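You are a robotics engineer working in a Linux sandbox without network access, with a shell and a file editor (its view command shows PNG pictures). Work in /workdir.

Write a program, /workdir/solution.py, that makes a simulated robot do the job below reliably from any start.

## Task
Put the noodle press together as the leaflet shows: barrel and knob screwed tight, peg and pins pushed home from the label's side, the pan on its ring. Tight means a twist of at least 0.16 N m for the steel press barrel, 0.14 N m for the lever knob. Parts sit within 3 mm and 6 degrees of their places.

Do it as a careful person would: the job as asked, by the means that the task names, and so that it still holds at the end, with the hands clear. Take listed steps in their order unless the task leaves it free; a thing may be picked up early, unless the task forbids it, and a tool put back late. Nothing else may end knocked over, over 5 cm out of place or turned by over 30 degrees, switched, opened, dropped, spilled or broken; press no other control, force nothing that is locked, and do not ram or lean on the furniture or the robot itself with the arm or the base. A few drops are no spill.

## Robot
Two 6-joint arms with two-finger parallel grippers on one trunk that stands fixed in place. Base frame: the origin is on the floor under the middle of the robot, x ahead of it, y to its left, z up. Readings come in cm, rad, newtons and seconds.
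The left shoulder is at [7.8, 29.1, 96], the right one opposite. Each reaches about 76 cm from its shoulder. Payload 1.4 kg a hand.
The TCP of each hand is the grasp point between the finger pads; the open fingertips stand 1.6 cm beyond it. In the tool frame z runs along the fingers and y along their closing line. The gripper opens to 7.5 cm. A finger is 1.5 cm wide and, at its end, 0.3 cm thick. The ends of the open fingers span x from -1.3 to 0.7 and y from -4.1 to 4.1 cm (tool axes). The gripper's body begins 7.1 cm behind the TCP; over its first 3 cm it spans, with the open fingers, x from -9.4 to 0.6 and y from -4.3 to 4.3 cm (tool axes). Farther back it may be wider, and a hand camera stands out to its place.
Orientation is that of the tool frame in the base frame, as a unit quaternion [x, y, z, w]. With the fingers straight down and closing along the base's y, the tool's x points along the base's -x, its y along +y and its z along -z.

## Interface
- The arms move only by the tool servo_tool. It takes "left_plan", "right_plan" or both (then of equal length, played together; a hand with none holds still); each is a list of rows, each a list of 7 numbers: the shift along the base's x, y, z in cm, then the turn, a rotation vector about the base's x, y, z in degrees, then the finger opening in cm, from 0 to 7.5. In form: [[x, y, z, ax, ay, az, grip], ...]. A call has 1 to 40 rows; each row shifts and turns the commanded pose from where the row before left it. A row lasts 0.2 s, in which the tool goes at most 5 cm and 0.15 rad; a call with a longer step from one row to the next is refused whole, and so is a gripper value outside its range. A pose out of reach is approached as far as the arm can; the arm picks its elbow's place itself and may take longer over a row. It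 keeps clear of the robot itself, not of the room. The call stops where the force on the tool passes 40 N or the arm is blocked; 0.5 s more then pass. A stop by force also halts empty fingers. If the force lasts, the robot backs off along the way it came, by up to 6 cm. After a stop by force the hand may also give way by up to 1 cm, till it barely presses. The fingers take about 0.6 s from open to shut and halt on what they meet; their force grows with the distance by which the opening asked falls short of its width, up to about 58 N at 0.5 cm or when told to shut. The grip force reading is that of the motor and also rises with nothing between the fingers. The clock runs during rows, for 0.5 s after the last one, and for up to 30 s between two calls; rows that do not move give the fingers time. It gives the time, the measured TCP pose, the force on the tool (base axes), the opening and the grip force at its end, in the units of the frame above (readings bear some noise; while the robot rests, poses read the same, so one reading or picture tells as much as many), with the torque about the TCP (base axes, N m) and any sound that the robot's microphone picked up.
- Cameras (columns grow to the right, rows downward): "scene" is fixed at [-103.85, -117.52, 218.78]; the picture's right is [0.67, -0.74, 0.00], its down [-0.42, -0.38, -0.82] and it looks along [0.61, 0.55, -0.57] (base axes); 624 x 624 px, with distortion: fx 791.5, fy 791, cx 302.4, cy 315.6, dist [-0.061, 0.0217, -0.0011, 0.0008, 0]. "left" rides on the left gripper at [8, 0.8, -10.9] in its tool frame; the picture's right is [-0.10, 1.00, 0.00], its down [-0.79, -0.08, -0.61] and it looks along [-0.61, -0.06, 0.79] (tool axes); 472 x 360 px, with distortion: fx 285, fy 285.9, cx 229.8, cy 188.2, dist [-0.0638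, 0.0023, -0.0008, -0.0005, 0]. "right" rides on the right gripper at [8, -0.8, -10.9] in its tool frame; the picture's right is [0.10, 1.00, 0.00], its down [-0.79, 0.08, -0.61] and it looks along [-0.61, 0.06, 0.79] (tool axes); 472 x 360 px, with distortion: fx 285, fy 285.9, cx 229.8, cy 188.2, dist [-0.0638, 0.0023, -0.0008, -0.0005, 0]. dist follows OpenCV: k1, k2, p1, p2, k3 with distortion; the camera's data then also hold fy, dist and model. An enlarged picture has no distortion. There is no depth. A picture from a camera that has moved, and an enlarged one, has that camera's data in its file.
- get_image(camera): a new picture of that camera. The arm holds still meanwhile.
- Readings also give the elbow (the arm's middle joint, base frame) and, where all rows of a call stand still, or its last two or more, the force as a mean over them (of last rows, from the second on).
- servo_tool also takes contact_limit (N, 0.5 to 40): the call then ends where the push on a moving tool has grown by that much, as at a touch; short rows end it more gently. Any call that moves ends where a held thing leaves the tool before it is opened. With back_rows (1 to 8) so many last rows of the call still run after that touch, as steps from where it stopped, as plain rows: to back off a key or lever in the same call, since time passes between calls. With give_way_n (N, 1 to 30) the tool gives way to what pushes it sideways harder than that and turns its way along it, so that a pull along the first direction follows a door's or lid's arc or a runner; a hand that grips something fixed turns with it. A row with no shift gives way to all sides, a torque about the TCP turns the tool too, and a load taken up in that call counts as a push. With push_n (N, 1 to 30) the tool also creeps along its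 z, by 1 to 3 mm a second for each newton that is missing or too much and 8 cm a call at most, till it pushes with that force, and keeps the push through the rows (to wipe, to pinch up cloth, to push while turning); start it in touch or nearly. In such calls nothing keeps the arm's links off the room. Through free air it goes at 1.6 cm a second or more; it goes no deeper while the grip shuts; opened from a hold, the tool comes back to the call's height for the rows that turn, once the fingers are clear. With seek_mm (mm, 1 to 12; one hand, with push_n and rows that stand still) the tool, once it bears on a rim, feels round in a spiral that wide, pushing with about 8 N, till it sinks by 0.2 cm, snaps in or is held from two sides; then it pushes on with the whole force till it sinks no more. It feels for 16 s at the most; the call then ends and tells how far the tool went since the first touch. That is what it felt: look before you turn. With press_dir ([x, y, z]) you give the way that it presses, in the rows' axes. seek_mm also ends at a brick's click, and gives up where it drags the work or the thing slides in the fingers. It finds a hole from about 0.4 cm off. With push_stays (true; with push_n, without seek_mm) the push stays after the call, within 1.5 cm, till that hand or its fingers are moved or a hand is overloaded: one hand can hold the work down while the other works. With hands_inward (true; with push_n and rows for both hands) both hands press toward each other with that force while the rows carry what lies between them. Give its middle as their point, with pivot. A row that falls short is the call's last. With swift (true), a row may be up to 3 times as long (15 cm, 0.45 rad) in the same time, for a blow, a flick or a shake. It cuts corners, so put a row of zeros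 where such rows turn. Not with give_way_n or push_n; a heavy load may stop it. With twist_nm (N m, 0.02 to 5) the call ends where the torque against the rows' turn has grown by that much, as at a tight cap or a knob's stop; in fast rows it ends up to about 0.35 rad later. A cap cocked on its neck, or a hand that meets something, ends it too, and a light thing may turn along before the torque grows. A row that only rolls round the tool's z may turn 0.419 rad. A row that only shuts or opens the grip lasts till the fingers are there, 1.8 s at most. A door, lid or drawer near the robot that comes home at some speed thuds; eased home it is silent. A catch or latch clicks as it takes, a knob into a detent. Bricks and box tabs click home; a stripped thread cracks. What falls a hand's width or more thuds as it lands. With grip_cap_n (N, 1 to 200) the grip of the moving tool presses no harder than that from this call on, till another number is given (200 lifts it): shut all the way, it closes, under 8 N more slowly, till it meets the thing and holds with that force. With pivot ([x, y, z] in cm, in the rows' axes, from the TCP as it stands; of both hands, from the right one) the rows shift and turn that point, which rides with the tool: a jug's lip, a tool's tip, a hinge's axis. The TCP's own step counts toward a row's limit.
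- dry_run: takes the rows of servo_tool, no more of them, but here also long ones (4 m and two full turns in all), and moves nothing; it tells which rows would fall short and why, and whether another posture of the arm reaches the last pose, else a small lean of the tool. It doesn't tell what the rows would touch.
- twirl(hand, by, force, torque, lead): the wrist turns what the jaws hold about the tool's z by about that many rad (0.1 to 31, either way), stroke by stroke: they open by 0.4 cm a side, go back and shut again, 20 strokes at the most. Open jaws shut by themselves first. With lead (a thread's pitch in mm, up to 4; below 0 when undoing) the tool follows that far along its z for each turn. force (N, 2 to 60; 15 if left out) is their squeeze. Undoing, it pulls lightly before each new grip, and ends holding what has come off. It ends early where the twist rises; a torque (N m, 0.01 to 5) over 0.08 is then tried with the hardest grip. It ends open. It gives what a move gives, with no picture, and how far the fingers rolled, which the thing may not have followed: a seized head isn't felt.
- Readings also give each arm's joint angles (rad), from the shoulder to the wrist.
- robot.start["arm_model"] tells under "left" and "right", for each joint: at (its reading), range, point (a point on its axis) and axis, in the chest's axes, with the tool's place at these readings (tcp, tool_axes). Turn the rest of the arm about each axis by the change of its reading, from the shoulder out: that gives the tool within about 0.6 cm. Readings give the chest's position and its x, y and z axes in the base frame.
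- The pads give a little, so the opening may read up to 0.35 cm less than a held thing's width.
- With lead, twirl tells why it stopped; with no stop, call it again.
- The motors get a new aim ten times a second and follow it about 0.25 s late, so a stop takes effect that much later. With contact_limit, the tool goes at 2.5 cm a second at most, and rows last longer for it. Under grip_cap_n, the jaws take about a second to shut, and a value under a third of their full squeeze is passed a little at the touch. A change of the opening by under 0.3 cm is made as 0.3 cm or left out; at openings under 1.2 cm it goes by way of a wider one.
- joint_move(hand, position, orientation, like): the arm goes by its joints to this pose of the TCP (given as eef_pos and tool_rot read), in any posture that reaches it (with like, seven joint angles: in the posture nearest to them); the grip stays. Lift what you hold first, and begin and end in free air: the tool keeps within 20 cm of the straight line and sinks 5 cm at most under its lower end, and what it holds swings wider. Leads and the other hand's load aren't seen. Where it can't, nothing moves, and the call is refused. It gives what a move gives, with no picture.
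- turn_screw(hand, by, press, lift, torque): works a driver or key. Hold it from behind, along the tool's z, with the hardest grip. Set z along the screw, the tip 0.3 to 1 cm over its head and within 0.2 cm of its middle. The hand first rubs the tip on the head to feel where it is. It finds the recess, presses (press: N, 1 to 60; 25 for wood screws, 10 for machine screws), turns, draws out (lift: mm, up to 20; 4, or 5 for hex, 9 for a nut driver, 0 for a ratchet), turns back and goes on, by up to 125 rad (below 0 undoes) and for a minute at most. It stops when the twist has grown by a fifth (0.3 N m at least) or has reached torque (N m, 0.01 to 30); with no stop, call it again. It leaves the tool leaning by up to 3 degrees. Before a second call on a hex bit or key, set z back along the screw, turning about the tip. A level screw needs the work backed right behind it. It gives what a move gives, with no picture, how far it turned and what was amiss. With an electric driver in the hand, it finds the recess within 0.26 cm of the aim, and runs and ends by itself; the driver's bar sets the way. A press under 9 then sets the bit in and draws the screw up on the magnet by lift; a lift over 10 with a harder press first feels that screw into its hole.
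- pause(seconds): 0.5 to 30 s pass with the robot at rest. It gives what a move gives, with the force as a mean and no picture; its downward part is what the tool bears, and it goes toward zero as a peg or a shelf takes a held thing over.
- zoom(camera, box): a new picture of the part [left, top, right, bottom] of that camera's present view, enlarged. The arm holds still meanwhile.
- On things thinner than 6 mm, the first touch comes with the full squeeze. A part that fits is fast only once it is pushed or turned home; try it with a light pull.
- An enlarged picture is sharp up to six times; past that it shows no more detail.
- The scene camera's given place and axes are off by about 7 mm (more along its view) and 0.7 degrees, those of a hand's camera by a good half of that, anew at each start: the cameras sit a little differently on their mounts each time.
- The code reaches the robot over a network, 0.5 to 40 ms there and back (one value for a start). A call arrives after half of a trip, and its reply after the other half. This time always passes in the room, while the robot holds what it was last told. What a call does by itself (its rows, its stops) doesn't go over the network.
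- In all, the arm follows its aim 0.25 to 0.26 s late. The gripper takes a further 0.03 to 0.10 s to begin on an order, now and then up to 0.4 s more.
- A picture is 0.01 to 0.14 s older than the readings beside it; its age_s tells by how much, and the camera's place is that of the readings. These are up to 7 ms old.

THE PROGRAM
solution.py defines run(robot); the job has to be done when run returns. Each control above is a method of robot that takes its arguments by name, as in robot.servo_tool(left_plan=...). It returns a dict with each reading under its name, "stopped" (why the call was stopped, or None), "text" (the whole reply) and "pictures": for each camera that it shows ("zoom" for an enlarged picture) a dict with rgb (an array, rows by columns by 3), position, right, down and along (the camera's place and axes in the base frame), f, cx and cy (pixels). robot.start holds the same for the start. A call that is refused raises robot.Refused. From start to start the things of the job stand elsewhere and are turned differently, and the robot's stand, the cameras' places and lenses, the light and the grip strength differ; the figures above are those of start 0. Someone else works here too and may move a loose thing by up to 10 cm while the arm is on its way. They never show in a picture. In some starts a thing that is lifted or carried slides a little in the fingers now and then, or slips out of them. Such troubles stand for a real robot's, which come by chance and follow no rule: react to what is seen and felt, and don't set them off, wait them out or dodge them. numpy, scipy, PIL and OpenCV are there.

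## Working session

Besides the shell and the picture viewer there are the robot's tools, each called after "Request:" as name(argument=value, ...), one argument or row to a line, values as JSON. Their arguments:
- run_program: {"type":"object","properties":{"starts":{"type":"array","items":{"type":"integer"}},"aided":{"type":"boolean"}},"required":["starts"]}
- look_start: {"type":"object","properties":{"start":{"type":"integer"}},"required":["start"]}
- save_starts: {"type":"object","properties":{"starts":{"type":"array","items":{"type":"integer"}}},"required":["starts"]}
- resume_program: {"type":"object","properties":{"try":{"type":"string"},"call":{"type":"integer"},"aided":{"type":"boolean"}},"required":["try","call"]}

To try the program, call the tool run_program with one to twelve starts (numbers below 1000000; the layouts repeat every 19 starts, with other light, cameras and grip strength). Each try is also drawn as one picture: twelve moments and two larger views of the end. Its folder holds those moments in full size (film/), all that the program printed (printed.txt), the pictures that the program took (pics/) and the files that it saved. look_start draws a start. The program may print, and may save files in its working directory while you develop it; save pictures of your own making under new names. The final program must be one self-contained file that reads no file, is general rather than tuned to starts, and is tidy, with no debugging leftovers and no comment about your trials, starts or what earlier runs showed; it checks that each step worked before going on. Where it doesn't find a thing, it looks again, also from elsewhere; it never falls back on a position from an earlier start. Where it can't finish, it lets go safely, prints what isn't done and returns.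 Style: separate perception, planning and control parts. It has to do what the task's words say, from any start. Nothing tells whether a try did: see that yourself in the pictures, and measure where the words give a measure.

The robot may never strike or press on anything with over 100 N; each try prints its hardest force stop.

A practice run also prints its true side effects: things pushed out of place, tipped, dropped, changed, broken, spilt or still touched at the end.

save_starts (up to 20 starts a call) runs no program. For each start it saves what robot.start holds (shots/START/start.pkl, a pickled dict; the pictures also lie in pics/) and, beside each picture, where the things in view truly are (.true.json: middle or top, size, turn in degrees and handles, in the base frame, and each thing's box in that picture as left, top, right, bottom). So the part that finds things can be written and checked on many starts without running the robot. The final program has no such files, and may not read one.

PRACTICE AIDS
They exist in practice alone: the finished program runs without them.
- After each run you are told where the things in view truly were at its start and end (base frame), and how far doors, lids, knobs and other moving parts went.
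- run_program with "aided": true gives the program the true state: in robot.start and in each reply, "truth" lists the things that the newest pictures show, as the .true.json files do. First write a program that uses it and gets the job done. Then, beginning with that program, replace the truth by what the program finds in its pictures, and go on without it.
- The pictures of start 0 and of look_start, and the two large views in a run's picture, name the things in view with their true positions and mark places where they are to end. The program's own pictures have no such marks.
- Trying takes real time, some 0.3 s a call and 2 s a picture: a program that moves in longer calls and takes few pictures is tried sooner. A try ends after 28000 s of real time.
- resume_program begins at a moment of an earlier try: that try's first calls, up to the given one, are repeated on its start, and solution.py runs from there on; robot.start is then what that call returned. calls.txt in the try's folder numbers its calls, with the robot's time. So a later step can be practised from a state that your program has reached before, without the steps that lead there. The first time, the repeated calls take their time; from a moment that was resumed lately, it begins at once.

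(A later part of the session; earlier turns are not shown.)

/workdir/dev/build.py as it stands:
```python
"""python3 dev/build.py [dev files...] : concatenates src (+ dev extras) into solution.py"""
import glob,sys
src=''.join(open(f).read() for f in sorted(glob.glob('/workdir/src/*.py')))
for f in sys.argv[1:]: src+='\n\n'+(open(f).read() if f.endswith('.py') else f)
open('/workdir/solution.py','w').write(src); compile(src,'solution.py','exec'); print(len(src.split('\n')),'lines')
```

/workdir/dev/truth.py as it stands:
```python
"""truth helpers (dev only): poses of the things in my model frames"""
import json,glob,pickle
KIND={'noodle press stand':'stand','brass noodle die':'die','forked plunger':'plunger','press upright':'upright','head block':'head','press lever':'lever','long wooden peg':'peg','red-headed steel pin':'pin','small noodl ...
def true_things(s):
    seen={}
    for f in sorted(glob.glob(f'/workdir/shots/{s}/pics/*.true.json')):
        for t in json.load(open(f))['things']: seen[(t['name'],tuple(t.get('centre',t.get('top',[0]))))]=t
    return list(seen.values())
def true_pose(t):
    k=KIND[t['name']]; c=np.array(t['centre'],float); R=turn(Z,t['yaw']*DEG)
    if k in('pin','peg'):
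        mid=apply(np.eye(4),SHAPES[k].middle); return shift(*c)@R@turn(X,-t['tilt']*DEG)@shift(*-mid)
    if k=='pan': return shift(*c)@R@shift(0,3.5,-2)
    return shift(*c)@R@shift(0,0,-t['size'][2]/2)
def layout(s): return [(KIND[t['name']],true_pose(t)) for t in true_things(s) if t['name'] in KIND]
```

```bash
cd /workdir && wc -l src/* && head -30 src/a_geometry.py
```

```text
   294 src/a_geometry.py
   127 src/b_kinematics.py
   404 src/c1_vision.py
   229 src/c2_finder.py
    79 src/d_room.py
   688 src/e_plan.py
   217 src/f_control.py
   649 src/g_job.py
  2687 total
"""Assemble the noodle press with two soft arms.

Parts of this file: geometry and part models, kinematics, perception, planning, control, the job.
Lengths are in cm, angles in rad, poses are 4 x 4 matrices in the base frame.
"""
import contextlib
import itertools

import cv2
import numpy as np
from scipy.spatial import ConvexHull, cKDTree
from scipy.spatial.transform import Rotation

# ======================================================================================
# Geometry
# ======================================================================================

BENCH = 74.0
X, Y, Z = np.eye(3)
DEG = np.pi / 180


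def frame(rotation=None, origin=None):
    pose = np.eye(4)
    if rotation is not None:
        pose[:3, :3] = rotation
    if origin is not None:
        pose[:3, 3] = origin
    return pose
```

```bash
cd /workdir && cat src/g_job.py
```

```text
# ======================================================================================
# The job
# ======================================================================================

WEIGHTS = {"die": 2.2, "barrel": 2.2, "pan": 1.5, "upright": 0.6, "lever": 0.6, "plunger": 0.5}
TIGHT = 0.38
FLEX = 0.022
FAST = {"peg": 0.9, "pin": 0.9, "plunger": 0.7, "barrel": 0.0, "knob": 0.0}
PLAY = {"upright": spread6(0.03, (0.6, 0.6, 0.5)), "plunger": spread6(0.04, (0.3, 0.3, 2.5)),
        "lever": spread6((0.15, 0.06, 0.04), (0.5, 0.2, 0.4))}
SEATED_SPREAD = {"peg": spread6((0.05, 0.8, 0.05), 0.5), "pin": spread6((0.08, 0.8, 0.08), 0.8)}


def say(*words):
    print(*words)


class Job:
    def __init__(self, robot):
        self.rig, self.room = Rig(robot), Room()
        self.arms = self.rig.arms
        self.planner = Planner(self.room, self.arms)
        self.done = []

    # ---- moving about

    def go(self, arm, q):
        other = self.rig.other(arm)
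        if not arm.held and arm.width > arm.grip + 1:
            self.rig.set_grip(arm, arm.grip)
        try:
            corners = self.planner.path(arm, q, other.joints())
        except Stuck:
            if np.abs(other.joints() - PARKED).max() < 0.1:
                raise
            self.park(other)
            corners = self.planner.path(arm, q, other.joints())
        self.rig.travel(arm, corners)

    def park(self, arm):
        if np.abs(arm.joints() - PARKED).max() > 0.1:
            self.rig.travel(arm, self.planner.path(arm, PARKED, self.rig.other(arm).joints()))

    def rise(self, arm):
        """Bring the hand above all that may stand on the bench, by the way that it has most room on."""
        tool, lid = arm.tool(), Space(arm, [(UNSEEN, np.eye(4), 0.0)], None, arm.width)
        if lid.gaps(arm.joints()) > 1.0:
            return
        known = self.planner.space(arm, arm.width, other=self.rig.other(arm).joints(), load=True, unseen=False)
        q = arm.joints() + self.planner.random.normal(size=(3000, 6)) * (0.15, 0.4, 0.4, 0.5, 0.3, 0.3)
        q = q[known.room(q) > 0.1]
        q = q[np.minimum(lid.gaps(q), known.gaps(q)) > 1.5]
        costs = norm((arm.calibration.forward(q) - tool)[:, :2, 3]) + 4 * norm(q - arm.joints())
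        for goal in q[np.argsort(costs)[:40]]:
            gaps = known.gaps(straight(arm.joints(), goal))
            if gaps.min() > min(gaps[0] - 0.1, FREE):
                return self.rig.travel(arm, [arm.joints(), goal])
        self.rig.travel(arm, find_path(known, arm.joints(), q[costs.argmin()] if len(q) else PARKED))

    def begin_way(self, arm, way):
        """Go to the first pose of a way, with the other arm clear of all of it."""
        other, q = self.rig.other(arm), arm.calibration.inverse(way)
        if np.isnan(q).any():
            raise Stuck("out of the %s arm's reach" % arm.hand)
        space = self.planner.space(arm, 7.5, self.room.bodies, other.joints(), load=True)
        if space.gaps(q, bench=False).min() < 2.0:
            self.park(other)
        self.go(arm, q[0])

    # ---- looking

    def survey(self, count, area=REACH_AREA):
        """Pictures of an area of the bench, taken from above all that may stand on it."""
        pictures = []
        for arm in self.arms.values():
            points = area[SIDE[arm.hand] * (area[:, 1] - 14) > -10 - 20 * (len(area) < 500)]
            if len(points) and not arm.held:
                self.park(self.rig.other(arm))
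                arm.grip = 0.0
                for q in self.planner.survey(arm, at_height(points[::len(points) // 250 + 1], BENCH), count):
                    self.go(arm, q)
                    pictures.append(self.rig.picture(arm.hand))
        return pictures

    def study_stand(self, pose, count=6):
        """Pictures of the stand from many postures of each arm."""
        pictures = []
        for arm in list(self.arms.values())[::-1]:
            self.park(self.rig.other(arm))
            shun = []
            for along in np.resize([-5.0, 0.0, 5.0], count):
                self.go(arm, self.planner.view(arm, apply(pose, [(along, 0, 10)]), (22, 45), shun[-2:], lowest=25, roam=True))
                pictures.append(self.rig.picture(arm.hand))
                shun.append(pictures[-1].pose()[:3, 2])
        return pictures

    def take_stock(self):
        """Calibrate the arms on the stand, then find the bench and all things on it."""
        room = self.room
        for _ in range(3):
            overview = self.survey(9)
            guesses = rough_stands(overview)
            if not guesses:
                continue
            closer = self.study_stand(guesses[0])
            stand, agreement = calibrate(closer, rough_stands(closer) + guesses)
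            say("calibrated", agreement)
            if agreement.min() > 0.4 and agreement.mean() > 0.58:
                break
        else:
            raise Stuck("the stand can't be made out")
        if any(m.count > 100 and m.quality < 0.3 for m in adjust(closer + overview, [stand])):
            say("survey anew")
            overview = self.survey(9)
        pictures = closer + overview
        room.stand, room.bodies = stand, [stand]
        room.map_bench(Finder(pictures, [stand]).bench())
        room.seek(pictures, upset=False)
        adjust(pictures, room.bodies)

    def search(self):
        """Look for missing things: first around their last places, then all over the bench."""
        room = self.room
        for count in (3, 4, 9, 9):
            if not room.missing or room.stand is None:
                return
            say("search", room.missing, count)
            for arm in self.arms.values():
                self.rise(arm)
            area = REACH_AREA
            if room.last_seen and count < 9:
                area = area[norm(area[:, None] - np.array(room.last_seen)[:, :2]).min(1) < 5 * count]
            pictures = self.survey(count, area)
            room.check(pictures)
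            room.seek(pictures, upset=True)
            say("found", [(b.kind, place_of(b.pose()), b.pose()[2, 2].round(2)) for b in room.bodies[-2:]])
        if "stand" in room.missing:
            raise Stuck("can't find the stand")
        say("GIVEN UP", room.missing)
        room.missing, room.last_seen = [], []

    def refind(self, body, pictures, spread=0.6, angle=4.0):
        """Fit a thing on the bench anew; tells how far it was off, in cm."""
        before = body.pose()
        for widen in (1, 3):
            stand_on_bench(body, before, on_top(spread * widen, angle * widen))
            quality, count = fit(pictures, [body], self.room.bodies)[body]
            say("refind", body.kind, round(quality, 2), count, body.error.value[[0, 1, 5]])
            if quality > 0.45 and count > 25:
                break
        else:
            stand_on_bench(body, before, on_top(spread, angle))
            self.room.lose(body)
        self.room.check(pictures)
        if self.room.missing:
            raise Stuck("the %s is not where it was" % self.room.missing[0])
        return norm(apply(body.pose(), body.shape.skin) - apply(before, body.shape.skin)).max()

    # ---- taking and putting down

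    def close_on(self, transfer):
        """From before a thing, go in and shut the fingers on it."""
        arm, body = transfer.arm, transfer.body
        tool, before = body.pose() @ transfer.grasp, arm.grip
        self.rig.glide(arm, backed(tool, 2.5))
        self.rig.glide(arm, tool, pace=0.8)
        self.rig.settle(arm, tool, within=0.16, angle=2.0, along=0.13, tries=3)
        self.rig.set_grip(arm, 0.0)
        say("grip", body.kind, arm.hand, arm.width, pose_error(arm.tool(), tool))
        if not max(transfer.width - 0.55, 0.3 * transfer.width) < arm.width < transfer.width + 0.3:
            self.rig.set_grip(arm, before)
            self.rig.glide(arm, backed(tool, 5.0))
            raise Stuck("missed the " + body.kind)

    def grip(self, transfer):
        arm, body = transfer.arm, transfer.body
        arm.grip = opening(transfer.width)
        self.begin_way(arm, bench_ways(body.pose() @ transfer.grasp)[:3])
        if self.refind(body, [self.rig.picture(arm.hand)]) > 1.5:
            self.room.lose(body)
            raise Stuck("the %s has moved" % body.kind)
        self.close_on(transfer)

    def take_up(self, transfer):
        arm, body = transfer.arm, transfer.body
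        off = untwist(inv(arm.tool()) @ body.pose() @ transfer.grasp) * (1, 0, 1, 0, 1, 0)
        body.put(twist(off), HELD_SPREAD, inv(transfer.grasp), arm)
        arm.held, arm.weight, arm.held_width = body, WEIGHTS.get(body.kind, 0.2), transfer.width

    def pick(self, transfer):
        self.grip(transfer)
        self.take_up(transfer)
        self.rig.glide(transfer.arm, moved(transfer.arm.tool(), 3.5 * Z), pace=0.9)

    def check_hold(self, arm, pictures):
        """See how the part sits in the fingers; tells how far it has slid, in cm."""
        body = arm.held
        before = body.local()
        quality = fit_held(pictures, body, self.room.bodies)
        slid = norm(apply(body.local(), body.shape.skin) - apply(before, body.shape.skin)).max()
        say("hold" if slid < 0.7 else "SLID", body.kind, quality, slid, untwist(body.local() @ inv(before)), "down", -arm.tool()[2, :3])
        return slid

    def let_go(self, arm, room=2.2, back=5.5):
        self.rig.relax(arm)
        arm.held = None
        self.rig.set_grip(arm, min(arm.width + room, 7.5))
        self.rig.glide(arm, backed(arm.tool(), back))

    def put_down(self, arm, spot):
        body = arm.held
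        self.begin_way(arm, bench_ways(spot @ inv(body.local()))[::-1])
        self.check_hold(arm, [self.rig.picture(arm.hand)])
        tool, foot = spot @ inv(body.local()), apply(body.local(), np.zeros(3))
        self.rig.glide(arm, moved(tool, 0.6 * Z))
        self.rig.settle(arm, moved(tool, 0.6 * Z), foot, within=0.4, angle=0.8, along=0.2, tries=3)
        self.rig.glide(arm, moved(arm.tool(), (tool[2, 3] - arm.tool()[2, 3] - 0.25) * Z), pace=0.3, free=False)
        stand_on_bench(body, moved(spot, np.r_[(arm.tool() - tool)[:2, 3], 0]), on_top(0.3, 3))
        self.let_go(arm)
        self.refind(body, [self.rig.picture(arm.hand)])

    def put_away(self, arm):
        transfer = self.planner.relay(arm.held, self.next_step(arm.held), place_of(self.room.stand.pose())[None])
        if transfer is None:
            raise Stuck("no place for the " + arm.held.kind)
        self.put_down(arm, transfer.spot)

    def next_step(self, body):
        return next(s for s in STEPS if s.kind == body.kind and s.name not in self.room.seated)

    def pull_nearer(self, body, arm, way, touch):
        arm.grip = 0.0
        self.begin_way(arm, way)
        before = body.middle()
        if self.refind(body, [self.rig.picture(arm.hand)]) > 1.5:
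            raise Stuck("the %s has moved" % body.kind)
        way = moved(way, body.middle() - before)
        pull = (way[3] - way[1])[:3, 3]
        self.rig.glide(arm, moved(way[1], 0.6 * Z), pace=0.8)
        self.rig.settle(arm, moved(way[1], 0.6 * Z), touch, within=0.25, angle=3.0, along=0.3, tries=3)
        for tool, force in ((way[1], -3.5 * Z), (way[3], -3.5 * Z + 1.5 * unit(pull))):
            self.rig.press({arm: (self.rig.line(arm, [moved(tool, -0.2 * Z)], 0.6), arm.wrench(force, touch))})
            say("pull", body.kind, arm.hand, pose_error(tool, arm.tool(), touch)[:3], arm.force)
        stand_on_bench(body, moved(body.pose(), pull), on_top(1.0, 10))
        self.rig.relax(arm)
        self.rig.glide(arm, moved(arm.tool(), 4 * Z))
        self.refind(body, [self.rig.picture(arm.hand)], 1.0, 10)

    def relay(self, body, keep_out, waiting=()):
        """Put a part elsewhere on the bench; failing that, move one that hems it in, or pull it nearer."""
        for leeway in (0.0, 0.35, 0.7):
            transfer = self.planner.relay(body, self.next_step(body), keep_out, waiting, leeway)
            if transfer:
                say("relay", body.kind, transfer.arm.hand, place_of(transfer.spot), transfer.cost, leeway)
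                self.pick(transfer)
                return self.put_down(transfer.arm, transfer.spot)
            if leeway == 0.35:
                blockers = [b for b in self.planner.blockers(body) if b not in waiting]
                if blockers:
                    return self.relay(blockers[0], keep_out, (*waiting, body))
                slide = self.planner.slide(body)
                if slide:
                    return self.pull_nearer(body, *slide)
        raise Stuck("no way to take the " + body.kind)

    # ---- moving the stand

    def drag(self, transfer, places):
        """Slide the stand by its post, stretch by stretch, with a look after each."""
        arm, stand = transfer.arm, self.room.stand
        self.grip(transfer)
        grasp = inv(stand.pose()) @ arm.tool()
        for stretch in np.array_split(places[1:], len(places) // 7 + 1) + [places[-1:]]:
            try:
                path = self.rig.line(arm, bench_poses(stretch) @ grasp, pace=1.5)
                tools = arm.calibration.forward(np.vstack([arm.joints(), path]))
                self.rig.press({arm: (path, sliding_wrenches(tools @ inv(grasp), tools[:, :3, 3])[1:])})
            except Stuck:
                break
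            finally:
                stand_on_bench(stand, on_bench(*place_of(arm.tool() @ inv(grasp))), on_top(0.7, 4, lean=1.0))
            quality, _ = fit([self.rig.picture(arm.hand)], [stand], self.room.bodies)[stand]
            say("drag lag", pose_error(arm.tool(), tools[-1]), arm.width, quality, stand.error.value)
            place = place_of(stand.pose())
            stand_on_bench(stand, on_bench(*place), on_top(0.7, 4))
            grasp = inv(stand.pose()) @ arm.tool()
            if (quality < 0.35 or norm((place - stretch[-1])[:2]) + 15 * abs(wrap(place[2] - stretch[-1][2])) > 4
                    or norm(grasp[:3, 3] - transfer.grasp[:3, 3]) > 0.9 or arm.width > transfer.width + 0.35):
                break
        self.let_go(arm)
        self.refind(stand, [self.rig.picture(arm.hand)])

    def place_stand(self):
        for _ in range(20):
            if self.planner.stand_is_placed():
                return
            places, blocking = self.planner.stand_route()
            blocking = blocking or self.planner.shadowed()
            say("route", places[0], len(places), [b.kind for b in blocking])
            if blocking:
                self.relay(blocking[0], places)
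            else:
                self.drag(*self.planner.strokes(places, first_only=True)[0])

    # ---- putting a part into the press

    def fetch(self, step):
        """Take up a step's part in a grasp that serves at the press, from a better place if need be."""
        self.place_stand()
        for _ in range(5):
            bodies = [b for b in self.room.loose() if b.kind == step.kind]
            if not bodies:
                self.room.missing.append(step.kind)
< truncated lines 316-377 >
...rm best."""
        stand, body, other = self.room.stand, arm.held, self.rig.other(arm)
        for _ in range(3):
            costs = self.planner.seat_costs(arm, step, body, inv(body.local())[None], np.array([arm.held_width]),
                                            stand.pose(), leeway=0.7 if step.kind in DRIVEN else 0.3)[0]
            say("line up", step.name, costs.min())
            if np.isinf(costs.min()):
                break
            body.rest = body.rest @ inv(SYMMETRY[step.kind][costs.argmin()])
            self.begin_way(arm, stand.pose() @ step.route @ inv(body.local()))
            self.watch(arm, step.stages[0])
            pictures = [self.rig.picture(arm.hand), self.rig.picture(other.hand)]
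            if self.check_hold(arm, pictures) < 1.2:
                self.measure(arm, step.stages[0], body, HELD_SPREAD, pictures)
                return
        self.put_away(arm)
        raise Stuck("the %s sits badly in the fingers" % body.kind)

    def aim(self, arm, step, aside):
        """Bring the held part to hover right before its place."""
        for _ in range(3):
            way, tip = self.way(arm, step)
            target, inward = moved(way[1], aside), self.inward(step)
            if norm(pose_error(arm.tool(), target)[:3]) > 0.5:
                self.rig.glide(arm, target, pace=0.6)
            self.rig.settle(arm, target, tip, within=0.07, angle=0.8, axis=inward, along=0.2)
            self.measure(arm, step, arm.held, 0.5 * HELD_SPREAD)
            way, tip = self.way(arm, step)
            miss = pose_error(arm.tool(), moved(way[1], aside), tip)
            say("miss", in_stand(self, miss[:3]), in_stand(self, miss[3:]) / DEG)
            if norm(np.cross(miss[:3], inward)) < 0.12 and norm(miss[3:]) < 1.5 * DEG:
                break

    def push_in(self, arm, step):
        """Advance the part with as much force as it takes; tells whether it has passed the rim."""
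        (*_, goal), tip = self.way(arm, step)
        inward, force, sliding = self.inward(step), 0.0, 0.0
        miss = pose_error(arm.tool(), goal, tip)[:3]
        for _ in range(24):
            before = miss @ inward
            entered = before < step.depth - 0.4
            aim = max(before - 1.2 if entered else step.depth - 0.8, -0.25)
            target = moved(goal, -aim * inward) if entered else moved(arm.tool(), miss - aim * inward)
            self.rig.press({arm: (self.rig.line(arm, [target], 0.4), arm.wrench(force * inward, tip))})
            miss = pose_error(arm.tool(), goal, tip)[:3]
            short = miss @ inward
            say("push", round(force, 1), "at", in_stand(self, -miss), in_stand(self, pose_error(goal, arm.tool())[3:]) / DEG, "F", in_stand(self, arm.force))
            sliding = force if before - short > 0.3 else sliding
            most = sliding + step.firm if short < 0.2 else 24.0 if short < step.depth - 0.4 else 12.0
            astray = short > step.depth - 0.4 and norm(np.cross(miss, inward)) > 0.25
            if before - short < 0.1 and (astray or force >= most) or short < 0.3 and not step.firm:
                break
            force = np.clip(force + min(5 * (short - aim - 0.15), 4) + 4 * (short < 0.2), 0, max(most, force))
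        if step.snug.any() and short < 0.3:
            self.rig.glide(arm, moved(arm.tool(), self.room.stand.pose()[:3, :3] @ step.snug), pace=0.2, free=False)
        return short < max(step.depth - 0.45, 0.3)

    def back_up(self, arm, step):
        """Bring the other hand's fingertips to the far face of the press; gives its pose and their point."""
        other, stand, inward = self.rig.other(arm), self.room.stand, self.inward(step)
        tool, touch = self.planner.backing(other, step, arm.calibration.inverse(self.way(arm, step)[0][1:]))
        other.grip = BACKINGS[step.name][1]
        self.go(other, other.calibration.inverse(moved(tool, 4.0 * inward)))
        self.rig.glide(other, moved(tool, 1.5 * inward), pace=0.8)
        other.stance.slack.spread = spread6(0.3, 0.4)
        seen = fit([self.rig.picture(other.hand)], [stand, *self.room.seated.values()], self.room.bodies, [other.stance.slack], fixed=True)
        say("backer", [(round(q, 2), n) for q, n in seen.values()], other.stance.slack.value, (inv(stand.pose()) @ tool)[:3, :3].T.ravel())
        tool = tool @ inv(twist(other.stance.slack.value))
        self.rig.glide(other, moved(tool, 0.3 * inward), pace=0.5)
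        self.rig.settle(other, moved(tool, 0.2 * inward), touch, within=0.25, angle=2.0, axis=inward, along=0.15, tries=3)
        return tool, touch

    def drive(self, arm, step, at_rim):
        """Push a peg or pin in while the other hand pushes back; tells whether it has passed the rim."""
        (*_, goal), tip = self.way(arm, step)
        other, inward, short = self.rig.other(arm), self.inward(step), self.shortfall(arm, step)
        tool, touch = self.back_up(arm, step)
        force, balance, sliding, entered = 0.0, 0.0, 0.0, False
        try:
            for _ in range(60):
                before, target = short, moved(goal, -max(short - (0.7 if short > step.depth else 0.5), -0.3) * inward)
                self.rig.press({arm: (self.rig.line(arm, [target], 0.3), arm.wrench(force * inward, tip)),
                                other: (other.joints()[None], other.wrench(-max(force + balance, 0) * inward, touch))})
                miss = pose_error(arm.tool(), goal, tip)[:3]
                yielded = pose_error(tool, other.tool(), touch)[:3] @ inward
                short = miss @ inward + max(yielded, 0) * (force > 3)
                say("drive", force, balance, "at", in_stand(self, -miss), in_stand(self, pose_error(goal, arm.tool())[3:]) / DEG, "F", in_stand(self, arm.force),
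                    "back", in_stand(self, pose_error(tool, other.tool(), touch)[:3]), "F", in_stand(self, other.force))
                balance = np.clip(balance + 4 * (yielded - np.clip(yielded, -0.35, 0.15)) * (force > 0), -3, 5)
                entered = short < step.depth - 0.4 - FLEX * force
                most = max(sliding + 6, 12) if short < 0.25 else 30 if entered else at_rim
                stalled = before - short < 0.2
                if stalled and force >= most or norm(np.cross(miss, inward)) > 0.8 or yielded > 1.2:
                    break
                force, sliding = force + 2.0 * stalled, force if short > 0.5 else sliding
        finally:
            self.rig.relax(arm, other)
            self.rig.glide(other, moved(other.tool(), 4.0 * inward), free=False)
        return entered and self.is_fast(arm, step)

    def screw(self, arm, step):
        """Turn the part on stroke by stroke till it withstands the tightening torque."""
        body, goal = arm.held, self.way(arm, step)[0][-1]
        seat, grasp, down = goal @ body.local(), inv(body.local()), np.r_[-3 * Z, 0, 0, 0]
        self.park(self.rig.other(arm))
        back, on = self.planner.roll_range(arm, goal, arm.held_width + 1.6, [body])
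        say("range", back, on)

        def rolled():
            return wrap(yaw_of(goal) - yaw_of(arm.tool()) - (back + on) / 2) + (back + on) / 2

        def arc(start, end, pace, height):
            angles = np.linspace(start, end, int(abs(end - start) / pace) + 2)
            return arm.calibration.inverse(np.array([moved(seat @ turn(Z, -a) @ grasp, height * Z) for a in angles]))

        def stroke(angles, **stops):
            """Turn on through some angles; tells whether the torque has come."""
            height = max((arm.tool() - goal)[2, 3], 0)
            for start, end in zip(angles, angles[1:]):
                self.rig.press({arm: (arc(start, end, 0.05, height)[1:], down)}, **stops)
                say('stroke at', pose_error(goal, arm.tool())[:3], 'roll %.3f' % rolled(), 'F', arm.force, 'T', arm.torque, 'w', arm.width)
                if norm((arm.tool() - goal)[:2, 3]) > 1.0:
                    raise Halted("the fingers walk off")
                if arm.torque[2] > TIGHT:
                    return True
            return False

        def regrip(angle):
            self.rig.relax(arm)
            self.rig.set_grip(arm, arm.held_width + 1.6)
            self.rig.follow({arm: arc(rolled(), angle, 0.12, 0.3)}, free=False)
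            self.rig.set_grip(arm, 0.0)
            if not arm.holds():
                raise Stuck("the %s has left the fingers" % body.kind)

        self.rig.glide(arm, moved(goal, min(step.depth - 0.3, self.shortfall(arm, step)) * Z), pace=0.3, free=False)
        arm.weight = 0.0
        for _ in range(20):
            try:
                stroke(np.linspace(rolled(), on, 4), twist_nm=0.2)
                resists = arm.torque[2] > TIGHT
            except Halted:
                resists = True
            if resists:
                regrip(max(back, rolled() - 0.6))
                if stroke(rolled() + 0.035 * np.arange(8)):
                    return True
            regrip(back)
        raise Stuck("the %s does not tighten" % body.kind)

    def enter(self, arm, step):
        """Take the held part through one stage of its way, with new aims as long as it stays on the rim."""
        for attempt in range(5):
            inward = self.inward(step)
            if not self.is_fast(arm, step):
                self.aim(arm, step, np.cross(inward, self.planner.random.normal(size=3)) * 0.03 * attempt)
            if step.kind in SCREWED:
                return self.screw(arm, step)
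            passed = self.drive(arm, step, 6 + 3 * attempt) if step.kind in DRIVEN else self.push_in(arm, step)
            say("inserted", step.name, passed, "short by", self.shortfall(arm, step))
            if passed:
                return
            self.rig.glide(arm, moved(arm.tool(), (self.shortfall(arm, step) - step.depth - 0.5) * inward), pace=0.3, free=False)
            self.watch(arm, step)
        raise Stuck("the %s does not go in" % step.name)

    def insert(self, arm, step):
        """Take the held part to its seat and let go. On trouble, draw it out again unless it is fast."""
        try:
            if len(step.stages) > 1 and self.shortfall(arm, step.stages[0]) > 0.3:
                self.enter(arm, step.stages[0])
                self.watch(arm, step)
            self.enter(arm, step)
        except (Stuck, self.rig.robot.Refused):
            self.rig.relax(*self.arms.values())
            if arm.holds() and not self.is_fast(arm, step):
                self.rig.glide(arm, *self.room.stand.pose() @ step.route[1::-1] @ inv(arm.held.local()), free=False)
            else:
                self.release(arm, step)
            raise
        self.release(arm, step)

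    def release(self, arm, step):
        short = np.clip(self.shortfall(arm, step), 0, step.depth) * (step.kind not in SCREWED)
        arm.held.put(moved(step.seat, -short * step.inward), spread6(0.3, 3), carrier=self.room.stand)
        self.room.seated[step.name] = arm.held
        self.let_go(arm, step.opening, 4.0)

    def inspect(self, arm, step):
        """Look at a part in the press, if need be from several sides; gives how far it is off its seat, in cm."""
        body, looks = self.room.seated[step.name], []
        believed = body.local()
        for attempt in range(3):
            if attempt or step.kind in SCREWED + DRIVEN + ("pan",):
                self.watch(arm, step, apply(believed, np.zeros(3) if step.kind in DRIVEN else body.shape.middle))
            body.put(believed, SEATED_SPREAD.get(step.kind, spread6(0.3, 3)), carrier=self.room.stand)
            quality = self.measure(arm, step, body, body.error.spread * (1 + (attempt and not looks)))
            off = untwist(inv(step.seat) @ body.local())
            middle = apply(body.local(), step.middle) - apply(step.seat, step.middle)
            say("inspect", step.name, quality, middle, off[3:] / DEG)
            if quality > 0.35:
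                looks.append((max(norm(middle), norm(off[3:]) / (18 * DEG)), body.local()))
                if looks[-1][0] < step.tolerance or len(looks) == 2:
                    break
        if not looks:
            del self.room.seated[step.name]
            self.room.lose(body)
            raise Stuck("the %s is not in the press" % step.name)
        off, pose = min(looks, key=lambda look: look[0])
        body.put(pose, spread6(0.1, 1), carrier=self.room.stand)
        return off

    def retake(self, step):
        """Grip a part again that is in the press."""
        body = self.room.seated[step.name]
        transfer = self.planner.mending(body, step)
        arm = transfer.arm
        arm.grip = transfer.width + step.opening
        self.begin_way(arm, backed(body.pose() @ transfer.grasp, 4.0)[None])
        self.watch(arm, step, apply(body.local(), body.shape.middle))
        self.inspect(arm, step)
        self.close_on(transfer)
        self.take_up(transfer)
        del self.room.seated[step.name]
        return arm

    def install(self, step):
        """One try at a step; a part that is left off its seat is taken again on the next."""
        mending = step.name in self.room.seated
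        if mending:
            arm = self.retake(step)
        else:
            arm = next((a for a in self.arms.values() if a.held), None)
            if arm and arm.held.kind != step.kind:
                arm = self.put_away(arm)
            arm = arm or self.fetch(step)
            self.line_up(arm, step)
        self.insert(arm, step)
        if self.inspect(arm, step) > step.tolerance + 0.1 * mending * self.planner.unrest:
            raise Stuck("the %s is off its seat" % step.name)
        self.room.seated[step.name].put(step.seat, PLAY.get(step.kind, spread6(0.04, 0.3)), carrier=self.room.stand)
        self.done.append(step)

    # ---- the whole job

    def recover(self):
        """Press on nothing any more, and notice what has left the fingers."""
        self.rig.relax(*self.arms.values())
        for arm in self.arms.values():
            if arm.held and not arm.holds():
                self.room.lose(arm.held)
                arm.held = None

    def persist(self, action, *arguments, tries=10):
        """Try something again and again, less choosy each time, and find what has gone missing in between."""
        for attempt in range(tries):
            self.planner.unrest = 0.5 * attempt
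            try:
                if attempt:
                    self.recover()
                self.search()
                return action(*arguments)
            except (Stuck, self.rig.robot.Refused) as trouble:
                say("TROUBLE", trouble)
                if attempt == tries - 1:
                    raise

    def stand_back(self):
        """Put down what is still held, and take both hands away from the work."""
        for arm in self.arms.values():
            for action in (lambda: arm.held and self.put_away(arm), lambda: self.park(arm)):
                with contextlib.suppress(Stuck, self.rig.robot.Refused):
                    self.persist(action, tries=3)
```

```bash
cd /workdir && sed -n 308,380p src/g_job.py; cat dev/exp1.py; cat dev/sum.sh; cat dev/hooks.py
```

```text
    def fetch(self, step):
        """Take up a step's part in a grasp that serves at the press, from a better place if need be."""
        self.place_stand()
        for _ in range(5):
            bodies = [b for b in self.room.loose() if b.kind == step.kind]
            if not bodies:
                self.room.missing.append(step.kind)
                raise Stuck("can't find the " + step.kind)
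            transfers = [t for t in (self.planner.direct(b, step) for b in bodies) if t]
            if transfers:
                transfer = min(transfers, key=lambda t: t.cost)
                say("fetch", step.name, transfer.arm.hand, transfer.cost, transfer.grasp[:3, 2])
                self.pick(transfer)
                return transfer.arm
            self.relay(bodies[self.planner.random.integers(len(bodies))], place_of(self.room.stand.pose())[None])
        raise Stuck("no grasp of the %s reaches the press" % step.kind)

    def inward(self, step):
        return self.room.stand.pose()[:3, :3] @ step.inward

    def guidance(self, step):
        """How far the parts that guide a step stand off their places, where its part meets them."""
        tip = apply(step.way[1], step.tip)
        guides = [self.room.seated[name] for name in step.guides]
        offset = sum((apply(b.pivot @ twist(b.error.value) @ inv(b.pivot), tip) - tip for b in guides), np.zeros(3))
        return offset / max(len(guides), 1)

    def way(self, arm, step):
        """The tool's poses on its part's way into the press, and the part's tip on the tool."""
        held = arm.held.local()
        return self.room.stand.pose() @ moved(step.way, self.guidance(step)) @ inv(held), apply(held, step.tip)

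    def shortfall(self, arm, step):
        way, tip = self.way(arm, step)
        return pose_error(arm.tool(), way[-1], tip)[:3] @ self.inward(step)

    def is_fast(self, arm, step):
        """Whether the held part has gone so far that the press holds it too."""
        return step.kind in FAST and self.shortfall(arm, step) < step.depth - FAST[step.kind]

    def watch(self, arm, step, point=None):
        """Bring the other hand's camera to where it sees the part meet the press, or a point of the press."""
        other, inward = self.rig.other(arm), self.inward(step)
        way = self.way(arm, step)[0] if arm.held else np.array([arm.tool()] * 2)
        tip = apply(self.room.stand.pose(), apply(step.way[1], step.tip) if point is None else point)
        points = tip - np.outer([0.0, 1.5, 4.0] if arm.held and step.kind in DRIVEN else [0.0, 0.7, 1.7], inward)
        shun = [unit(tip - (way[1] @ arm.camera)[:3, 3]), 0.6 * inward]
        other.grip = 0.0
        self.go(other, self.planner.view(other, points, (16, 40), shun, [self.room.seated.get(step.name)],
                                         arm.calibration.inverse(way), lowest=30 if step.kind == "pin" else 12))

    def measure(self, arm, step, body, spread, pictures=None):
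        """Fit the press, the parts that guide a step, and its own part, all as one arm sees them."""
        other, stand = self.rig.other(arm), self.room.stand
        pictures = pictures or [self.rig.picture(arm.hand), self.rig.picture(other.hand)]
        other.stance.slack.spread = spread6(0.3, 0.4)
        stand_on_bench(stand, on_bench(*place_of(stand.pose())), spread6((0.4, 0.4, 0.2), (0.3, 0.3, 1.5)))
        body.loosen(spread)
        guides = [self.room.seated[name] for name in step.guides]
        found = fit(pictures, [stand, *guides, body], self.room.bodies, [other.stance.slack])
        say("measure", [(round(q, 2), n) for q, n in found.values()], "stand", stand.error.value, "part", body.error.value,
            "slack", other.stance.slack.value, "guides", self.guidance(step))
        if found[stand][0] < 0.45:
            self.room.lose(stand)
            raise Stuck("the stand is not where it was")
        return found[body][0]

    def line_up(self, arm, step):
        """Bring the held part to wait before its place, in that of its like turns which suits the arm best."""
        stand, body, other = self.room.stand, arm.held, self.rig.other(arm)
        for _ in range(3):
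            costs = self.planner.seat_costs(arm, step, body, inv(body.local())[None], np.array([arm.held_width]),
def run(robot):
    robot=Spy(robot); job=None
    try:
        if robot.start['time']>0: job=auto_restore(robot); upgrade(job)
        else:
            job=Job(robot); job.persist(job.take_stock)
            say([(b.kind,place_of(b.pose()).round(2)) for b in job.room.bodies],job.room.missing)
            checkpoint(job,'cal')
        if not job.room.seated: job.persist(job.place_stand); checkpoint(job,'stand')
        for step in STEPS[len(job.done):]: job.persist(job.install,step); checkpoint(job,step.name)
    except Exception as e: say(traceback.format_exc()); print(repr(e))
    try:
        if len(job.done)==12: last_look(job)
        job.stand_back()
    except Exception as e: say(traceback.format_exc()); print(repr(e))
    print('END',DEV['calls'],len(job.done))
def last_look(job):
    arm=job.arms['left']; job.park(job.arms['right']); arm.grip=0.0
    job.go(arm,job.planner.view(arm,apply(job.room.stand.pose(),[(2,-4,12),(4,-5,4),(15,0,22)]),(42,55),[job.room.stand.pose()[:3,0],Z],lowest=15)); snap(job,'end',['left'])
def upgrade(job):
    if not hasattr(job,'done'): job.done=[s for s in STEPS if s.name in job.room.seated]
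    job.planner.unrest=0.0
#!/bin/bash
# short summary of a batch: dev/sum.sh 023
for d in /workdir/runs/$1_start*; do echo "== $(basename $d): $(grep CHECKPOINT $d/log.txt | sed 's/\[\([0-9]*\)\] CHECKPOINT \(.*\) real.*/\2@\1/' | tail -${2:-3} | tr '\n' ',')"; grep -E "TROUBLE|SLID|heard|^[A-Za-z.<>_]*(Error|Stuck|Halted|Refused)" $d/log.txt | cut -c1-${4:-150} | head -${3:-12}; done
# ---- dev hooks
import pickle, time, json, traceback, os
np.set_printoptions(precision=2, suppress=True, linewidth=200)
exec(open('/workdir/dev/truth.py').read())
DEV=dict(n=0,calls=0,t0=time.time(),truth={})
def say(*w):
    with open(DEV.get('log','log.txt'),'a') as f: print('[%d]'%DEV['calls'],*[(round(x,2) if isinstance(x,float) else x) for x in w],file=f)
def draw(pic,bodies,im=None,col=(0,255,255),k=1,others=None):
    im=cv2.resize(pic.rgb,None,fx=k,fy=k,interpolation=cv2.INTER_CUBIC) if im is None else im
    for b in bodies:
        v=pic.view_of(b); P,n=outline(pic,b.shape,v,[o for o in (others or bodies) if o is not b],300)
        for u in pic.project(apply(v,P)): cv2.circle(im,tuple(np.round(((u+.5)*k-.5)*16).astype(int)),8,col,-1,cv2.LINE_AA,4)
    return im
_fit=fit
def fit(pictures,targets,bodies,*a,**k):
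    r=_fit(pictures,targets,bodies,*a,**k)
    if not pictures or __import__('sys')._getframe(1).f_code.co_name=='find': return r
    ims=[draw(p,targets,others=bodies) for p in pictures[:3]]; H=max(i.shape[0] for i in ims)
    cv2.imwrite('fit_%04d_%s.jpg'%(DEV['calls'],targets[-1].kind),np.hstack([np.pad(i,((0,H-i.shape[0]),(0,0),(0,0))) for i in ims])[...,::-1],[1,92])
    return r
class Spy:
    def __init__(s,robot): s._r=robot; s.start=robot.start; s.Refused=robot.Refused
    def __getattr__(s,name):
        f=getattr(s._r,name)
        def g(**k):
            DEV['calls']+=1; r=f(**k); DEV['last']=r
            snd=[l for l in r['text'].split('\n') if any(w in l.lower() for w in('sound','heard','microph','reach'))]
            if snd or r.get('stopped'): say('!!',snd,r.get('stopped'))
            return r
        return g
def truth_room(job,things,noise=1.0):
    rng=np.random.default_rng(0); room=job.room; room.bodies.clear(); room.missing=[]
    for t in things:
        if t['name'] not in KIND: continue
        b=Body(KIND[t['name']],np.eye(4),np.ones(6)); stand_on_bench(b,moved(true_pose(t),noise*np.r_[rng.normal(size=2)*.2,0]),on_top(.3,2)); room.bodies.append(b)
        if b.kind=='stand': room.stand=b
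    g=np.array([(x,y) for x in np.arange(10,90,1.5) for y in np.arange(-60,90,1.5)]); ins=(g[:,0]>21)&(g[:,0]<73)&(g[:,1]>-42)&(g[:,1]<72)
    room.bench,room.off_bench=g[ins],g[~ins]
class _P(pickle.Pickler):
    def persistent_id(s,o):
        if isinstance(o,Spy): return 'robot'
        if isinstance(o,type) and o.__name__ in globals() and globals()[o.__name__] is o and o.__module__==Job.__module__: return 'class:'+o.__name__
        for k,v in SHAPES.items():
            if o is v: return 'shape:'+k
    def reducer_override(s,o):
        if type(o).__module__==Job.__module__ and not isinstance(o,type): return object.__new__,(type(o),),o.__dict__
        return NotImplemented
def checkpoint(job,name):
    job.planner.known_grasps={}
    with open('ck_%s.pkl'%name.replace(' ','_'),'wb') as f: _P(f).dump((DEV['calls'],job))
    say('CHECKPOINT',name,'real %.0f s'%(time.time()-DEV['t0']))
def restore(robot,path):
    class U(pickle.Unpickler):
        def persistent_load(s,p): return robot if p=='robot' else globals()[p[6:]] if p[0]=='c' else SHAPES[p[6:]]
    DEV['calls'],job=U(open(path,'rb')).load(); return job
def snap(job,name,cams=('left','right')):
    ims=[job.rig.picture(c) for c in cams]
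    cv2.imwrite('snap_%04d_%s.jpg'%(DEV['calls'],name.replace(' ','_')),np.hstack([p.rgb for p in ims])[...,::-1],[1,92])
def in_stand(job,v): return job.room.stand.pose()[:3,:3].T@v
def log_push(job,arm,goal,inward,depths,tip=np.zeros(3)):
    for d in depths:
        job.rig.glide(arm,moved(goal,d*inward),pace=0.4,free=False)
        e=pose_error(goal,arm.tool(),tip); say('aim %+.1f'%d,'at',in_stand(job,e[:3]),'deg',in_stand(job,e[3:])/DEG,'F',in_stand(job,arm.force),'w',arm.width)

_play=Rig.play
def _logged(s,aims,*a,**k):
    pre={m:(m.aim.copy(),m.read.copy(),m.bias.copy(),m.friction.copy()) for m in aims}
    try: return _play(s,aims,*a,**k)
    finally:
        with open('moves.pkl','ab') as f:
            for m,(a0,r0,b,fr) in pre.items(): pickle.dump(dict(call=DEV['calls'],hand=m.hand,who=[x.name for x in traceback.extract_stack()[-5:-1]],aim0=a0,read0=r0,aims=np.array(aims[m]),read=m.read.copy(),bias=b,friction=fr,pressing=m.pressing.copy(),held=m.held and m.held.kind,force=m.force,torque=m.torque,width=m.width),f)
Rig.play=_logged

def auto_restore(robot):
    """the newest checkpoint whose arms stand as robot.start has them"""
    for f in sorted(glob.glob('/workdir/runs/*/ck_*.pkl'),reverse=True):
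        if f.split('/')[3]<'017': break
        try: job=restore(robot,f)
        except Exception: continue
        if all(norm(job.arms[h].tool_read[:3,3]-robot.start[h+'_eef_pos'])<0.06 for h in HANDS): say('resumed',f); DEV['last']=robot.start; return job
    raise RuntimeError('no checkpoint')

def truth_log(job,kinds,cam='scene'):
    job.rig.robot.get_image(camera=cam); T=DEV['last'].get('truth') or []
    T=T['things'] if isinstance(T,dict) else T
    st=[t for t in T if KIND.get(t['name'])=='stand']
    if not st: return say('truth: no stand',[t['name'] for t in T])
    S=true_pose(st[0]); out=[]
    for t in T:
        if KIND.get(t['name']) in kinds:
            P=inv(S)@true_pose(t)
            if norm(P[:2,3])<25: out+=[KIND[t['name']],P[:3,3],'yaw %.0f tilt %s'%(yaw_of(P)/DEG,t.get('tilt'))]
    say('TRUTH stand',st[0]['centre'],st[0]['yaw'],st[0].get('tilt'),*out)
```

```bash
cd /workdir && python3 dev/build.py dev/hooks.py dev/exp1.py && python3 -c "import ast;ast.parse(open('solution.py').read())" && wc solution.py; df -h /workdir | tail -1; nproc; free -g
```

```text
2807 lines
  2806  16654 144435 solution.py
/dev/vda        252G  3.4G   78G   5% /
2
               total        used        free      shared  buff/cache   available
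Mem:               3           0           3           0           0           3
Swap:              0           0           0
```

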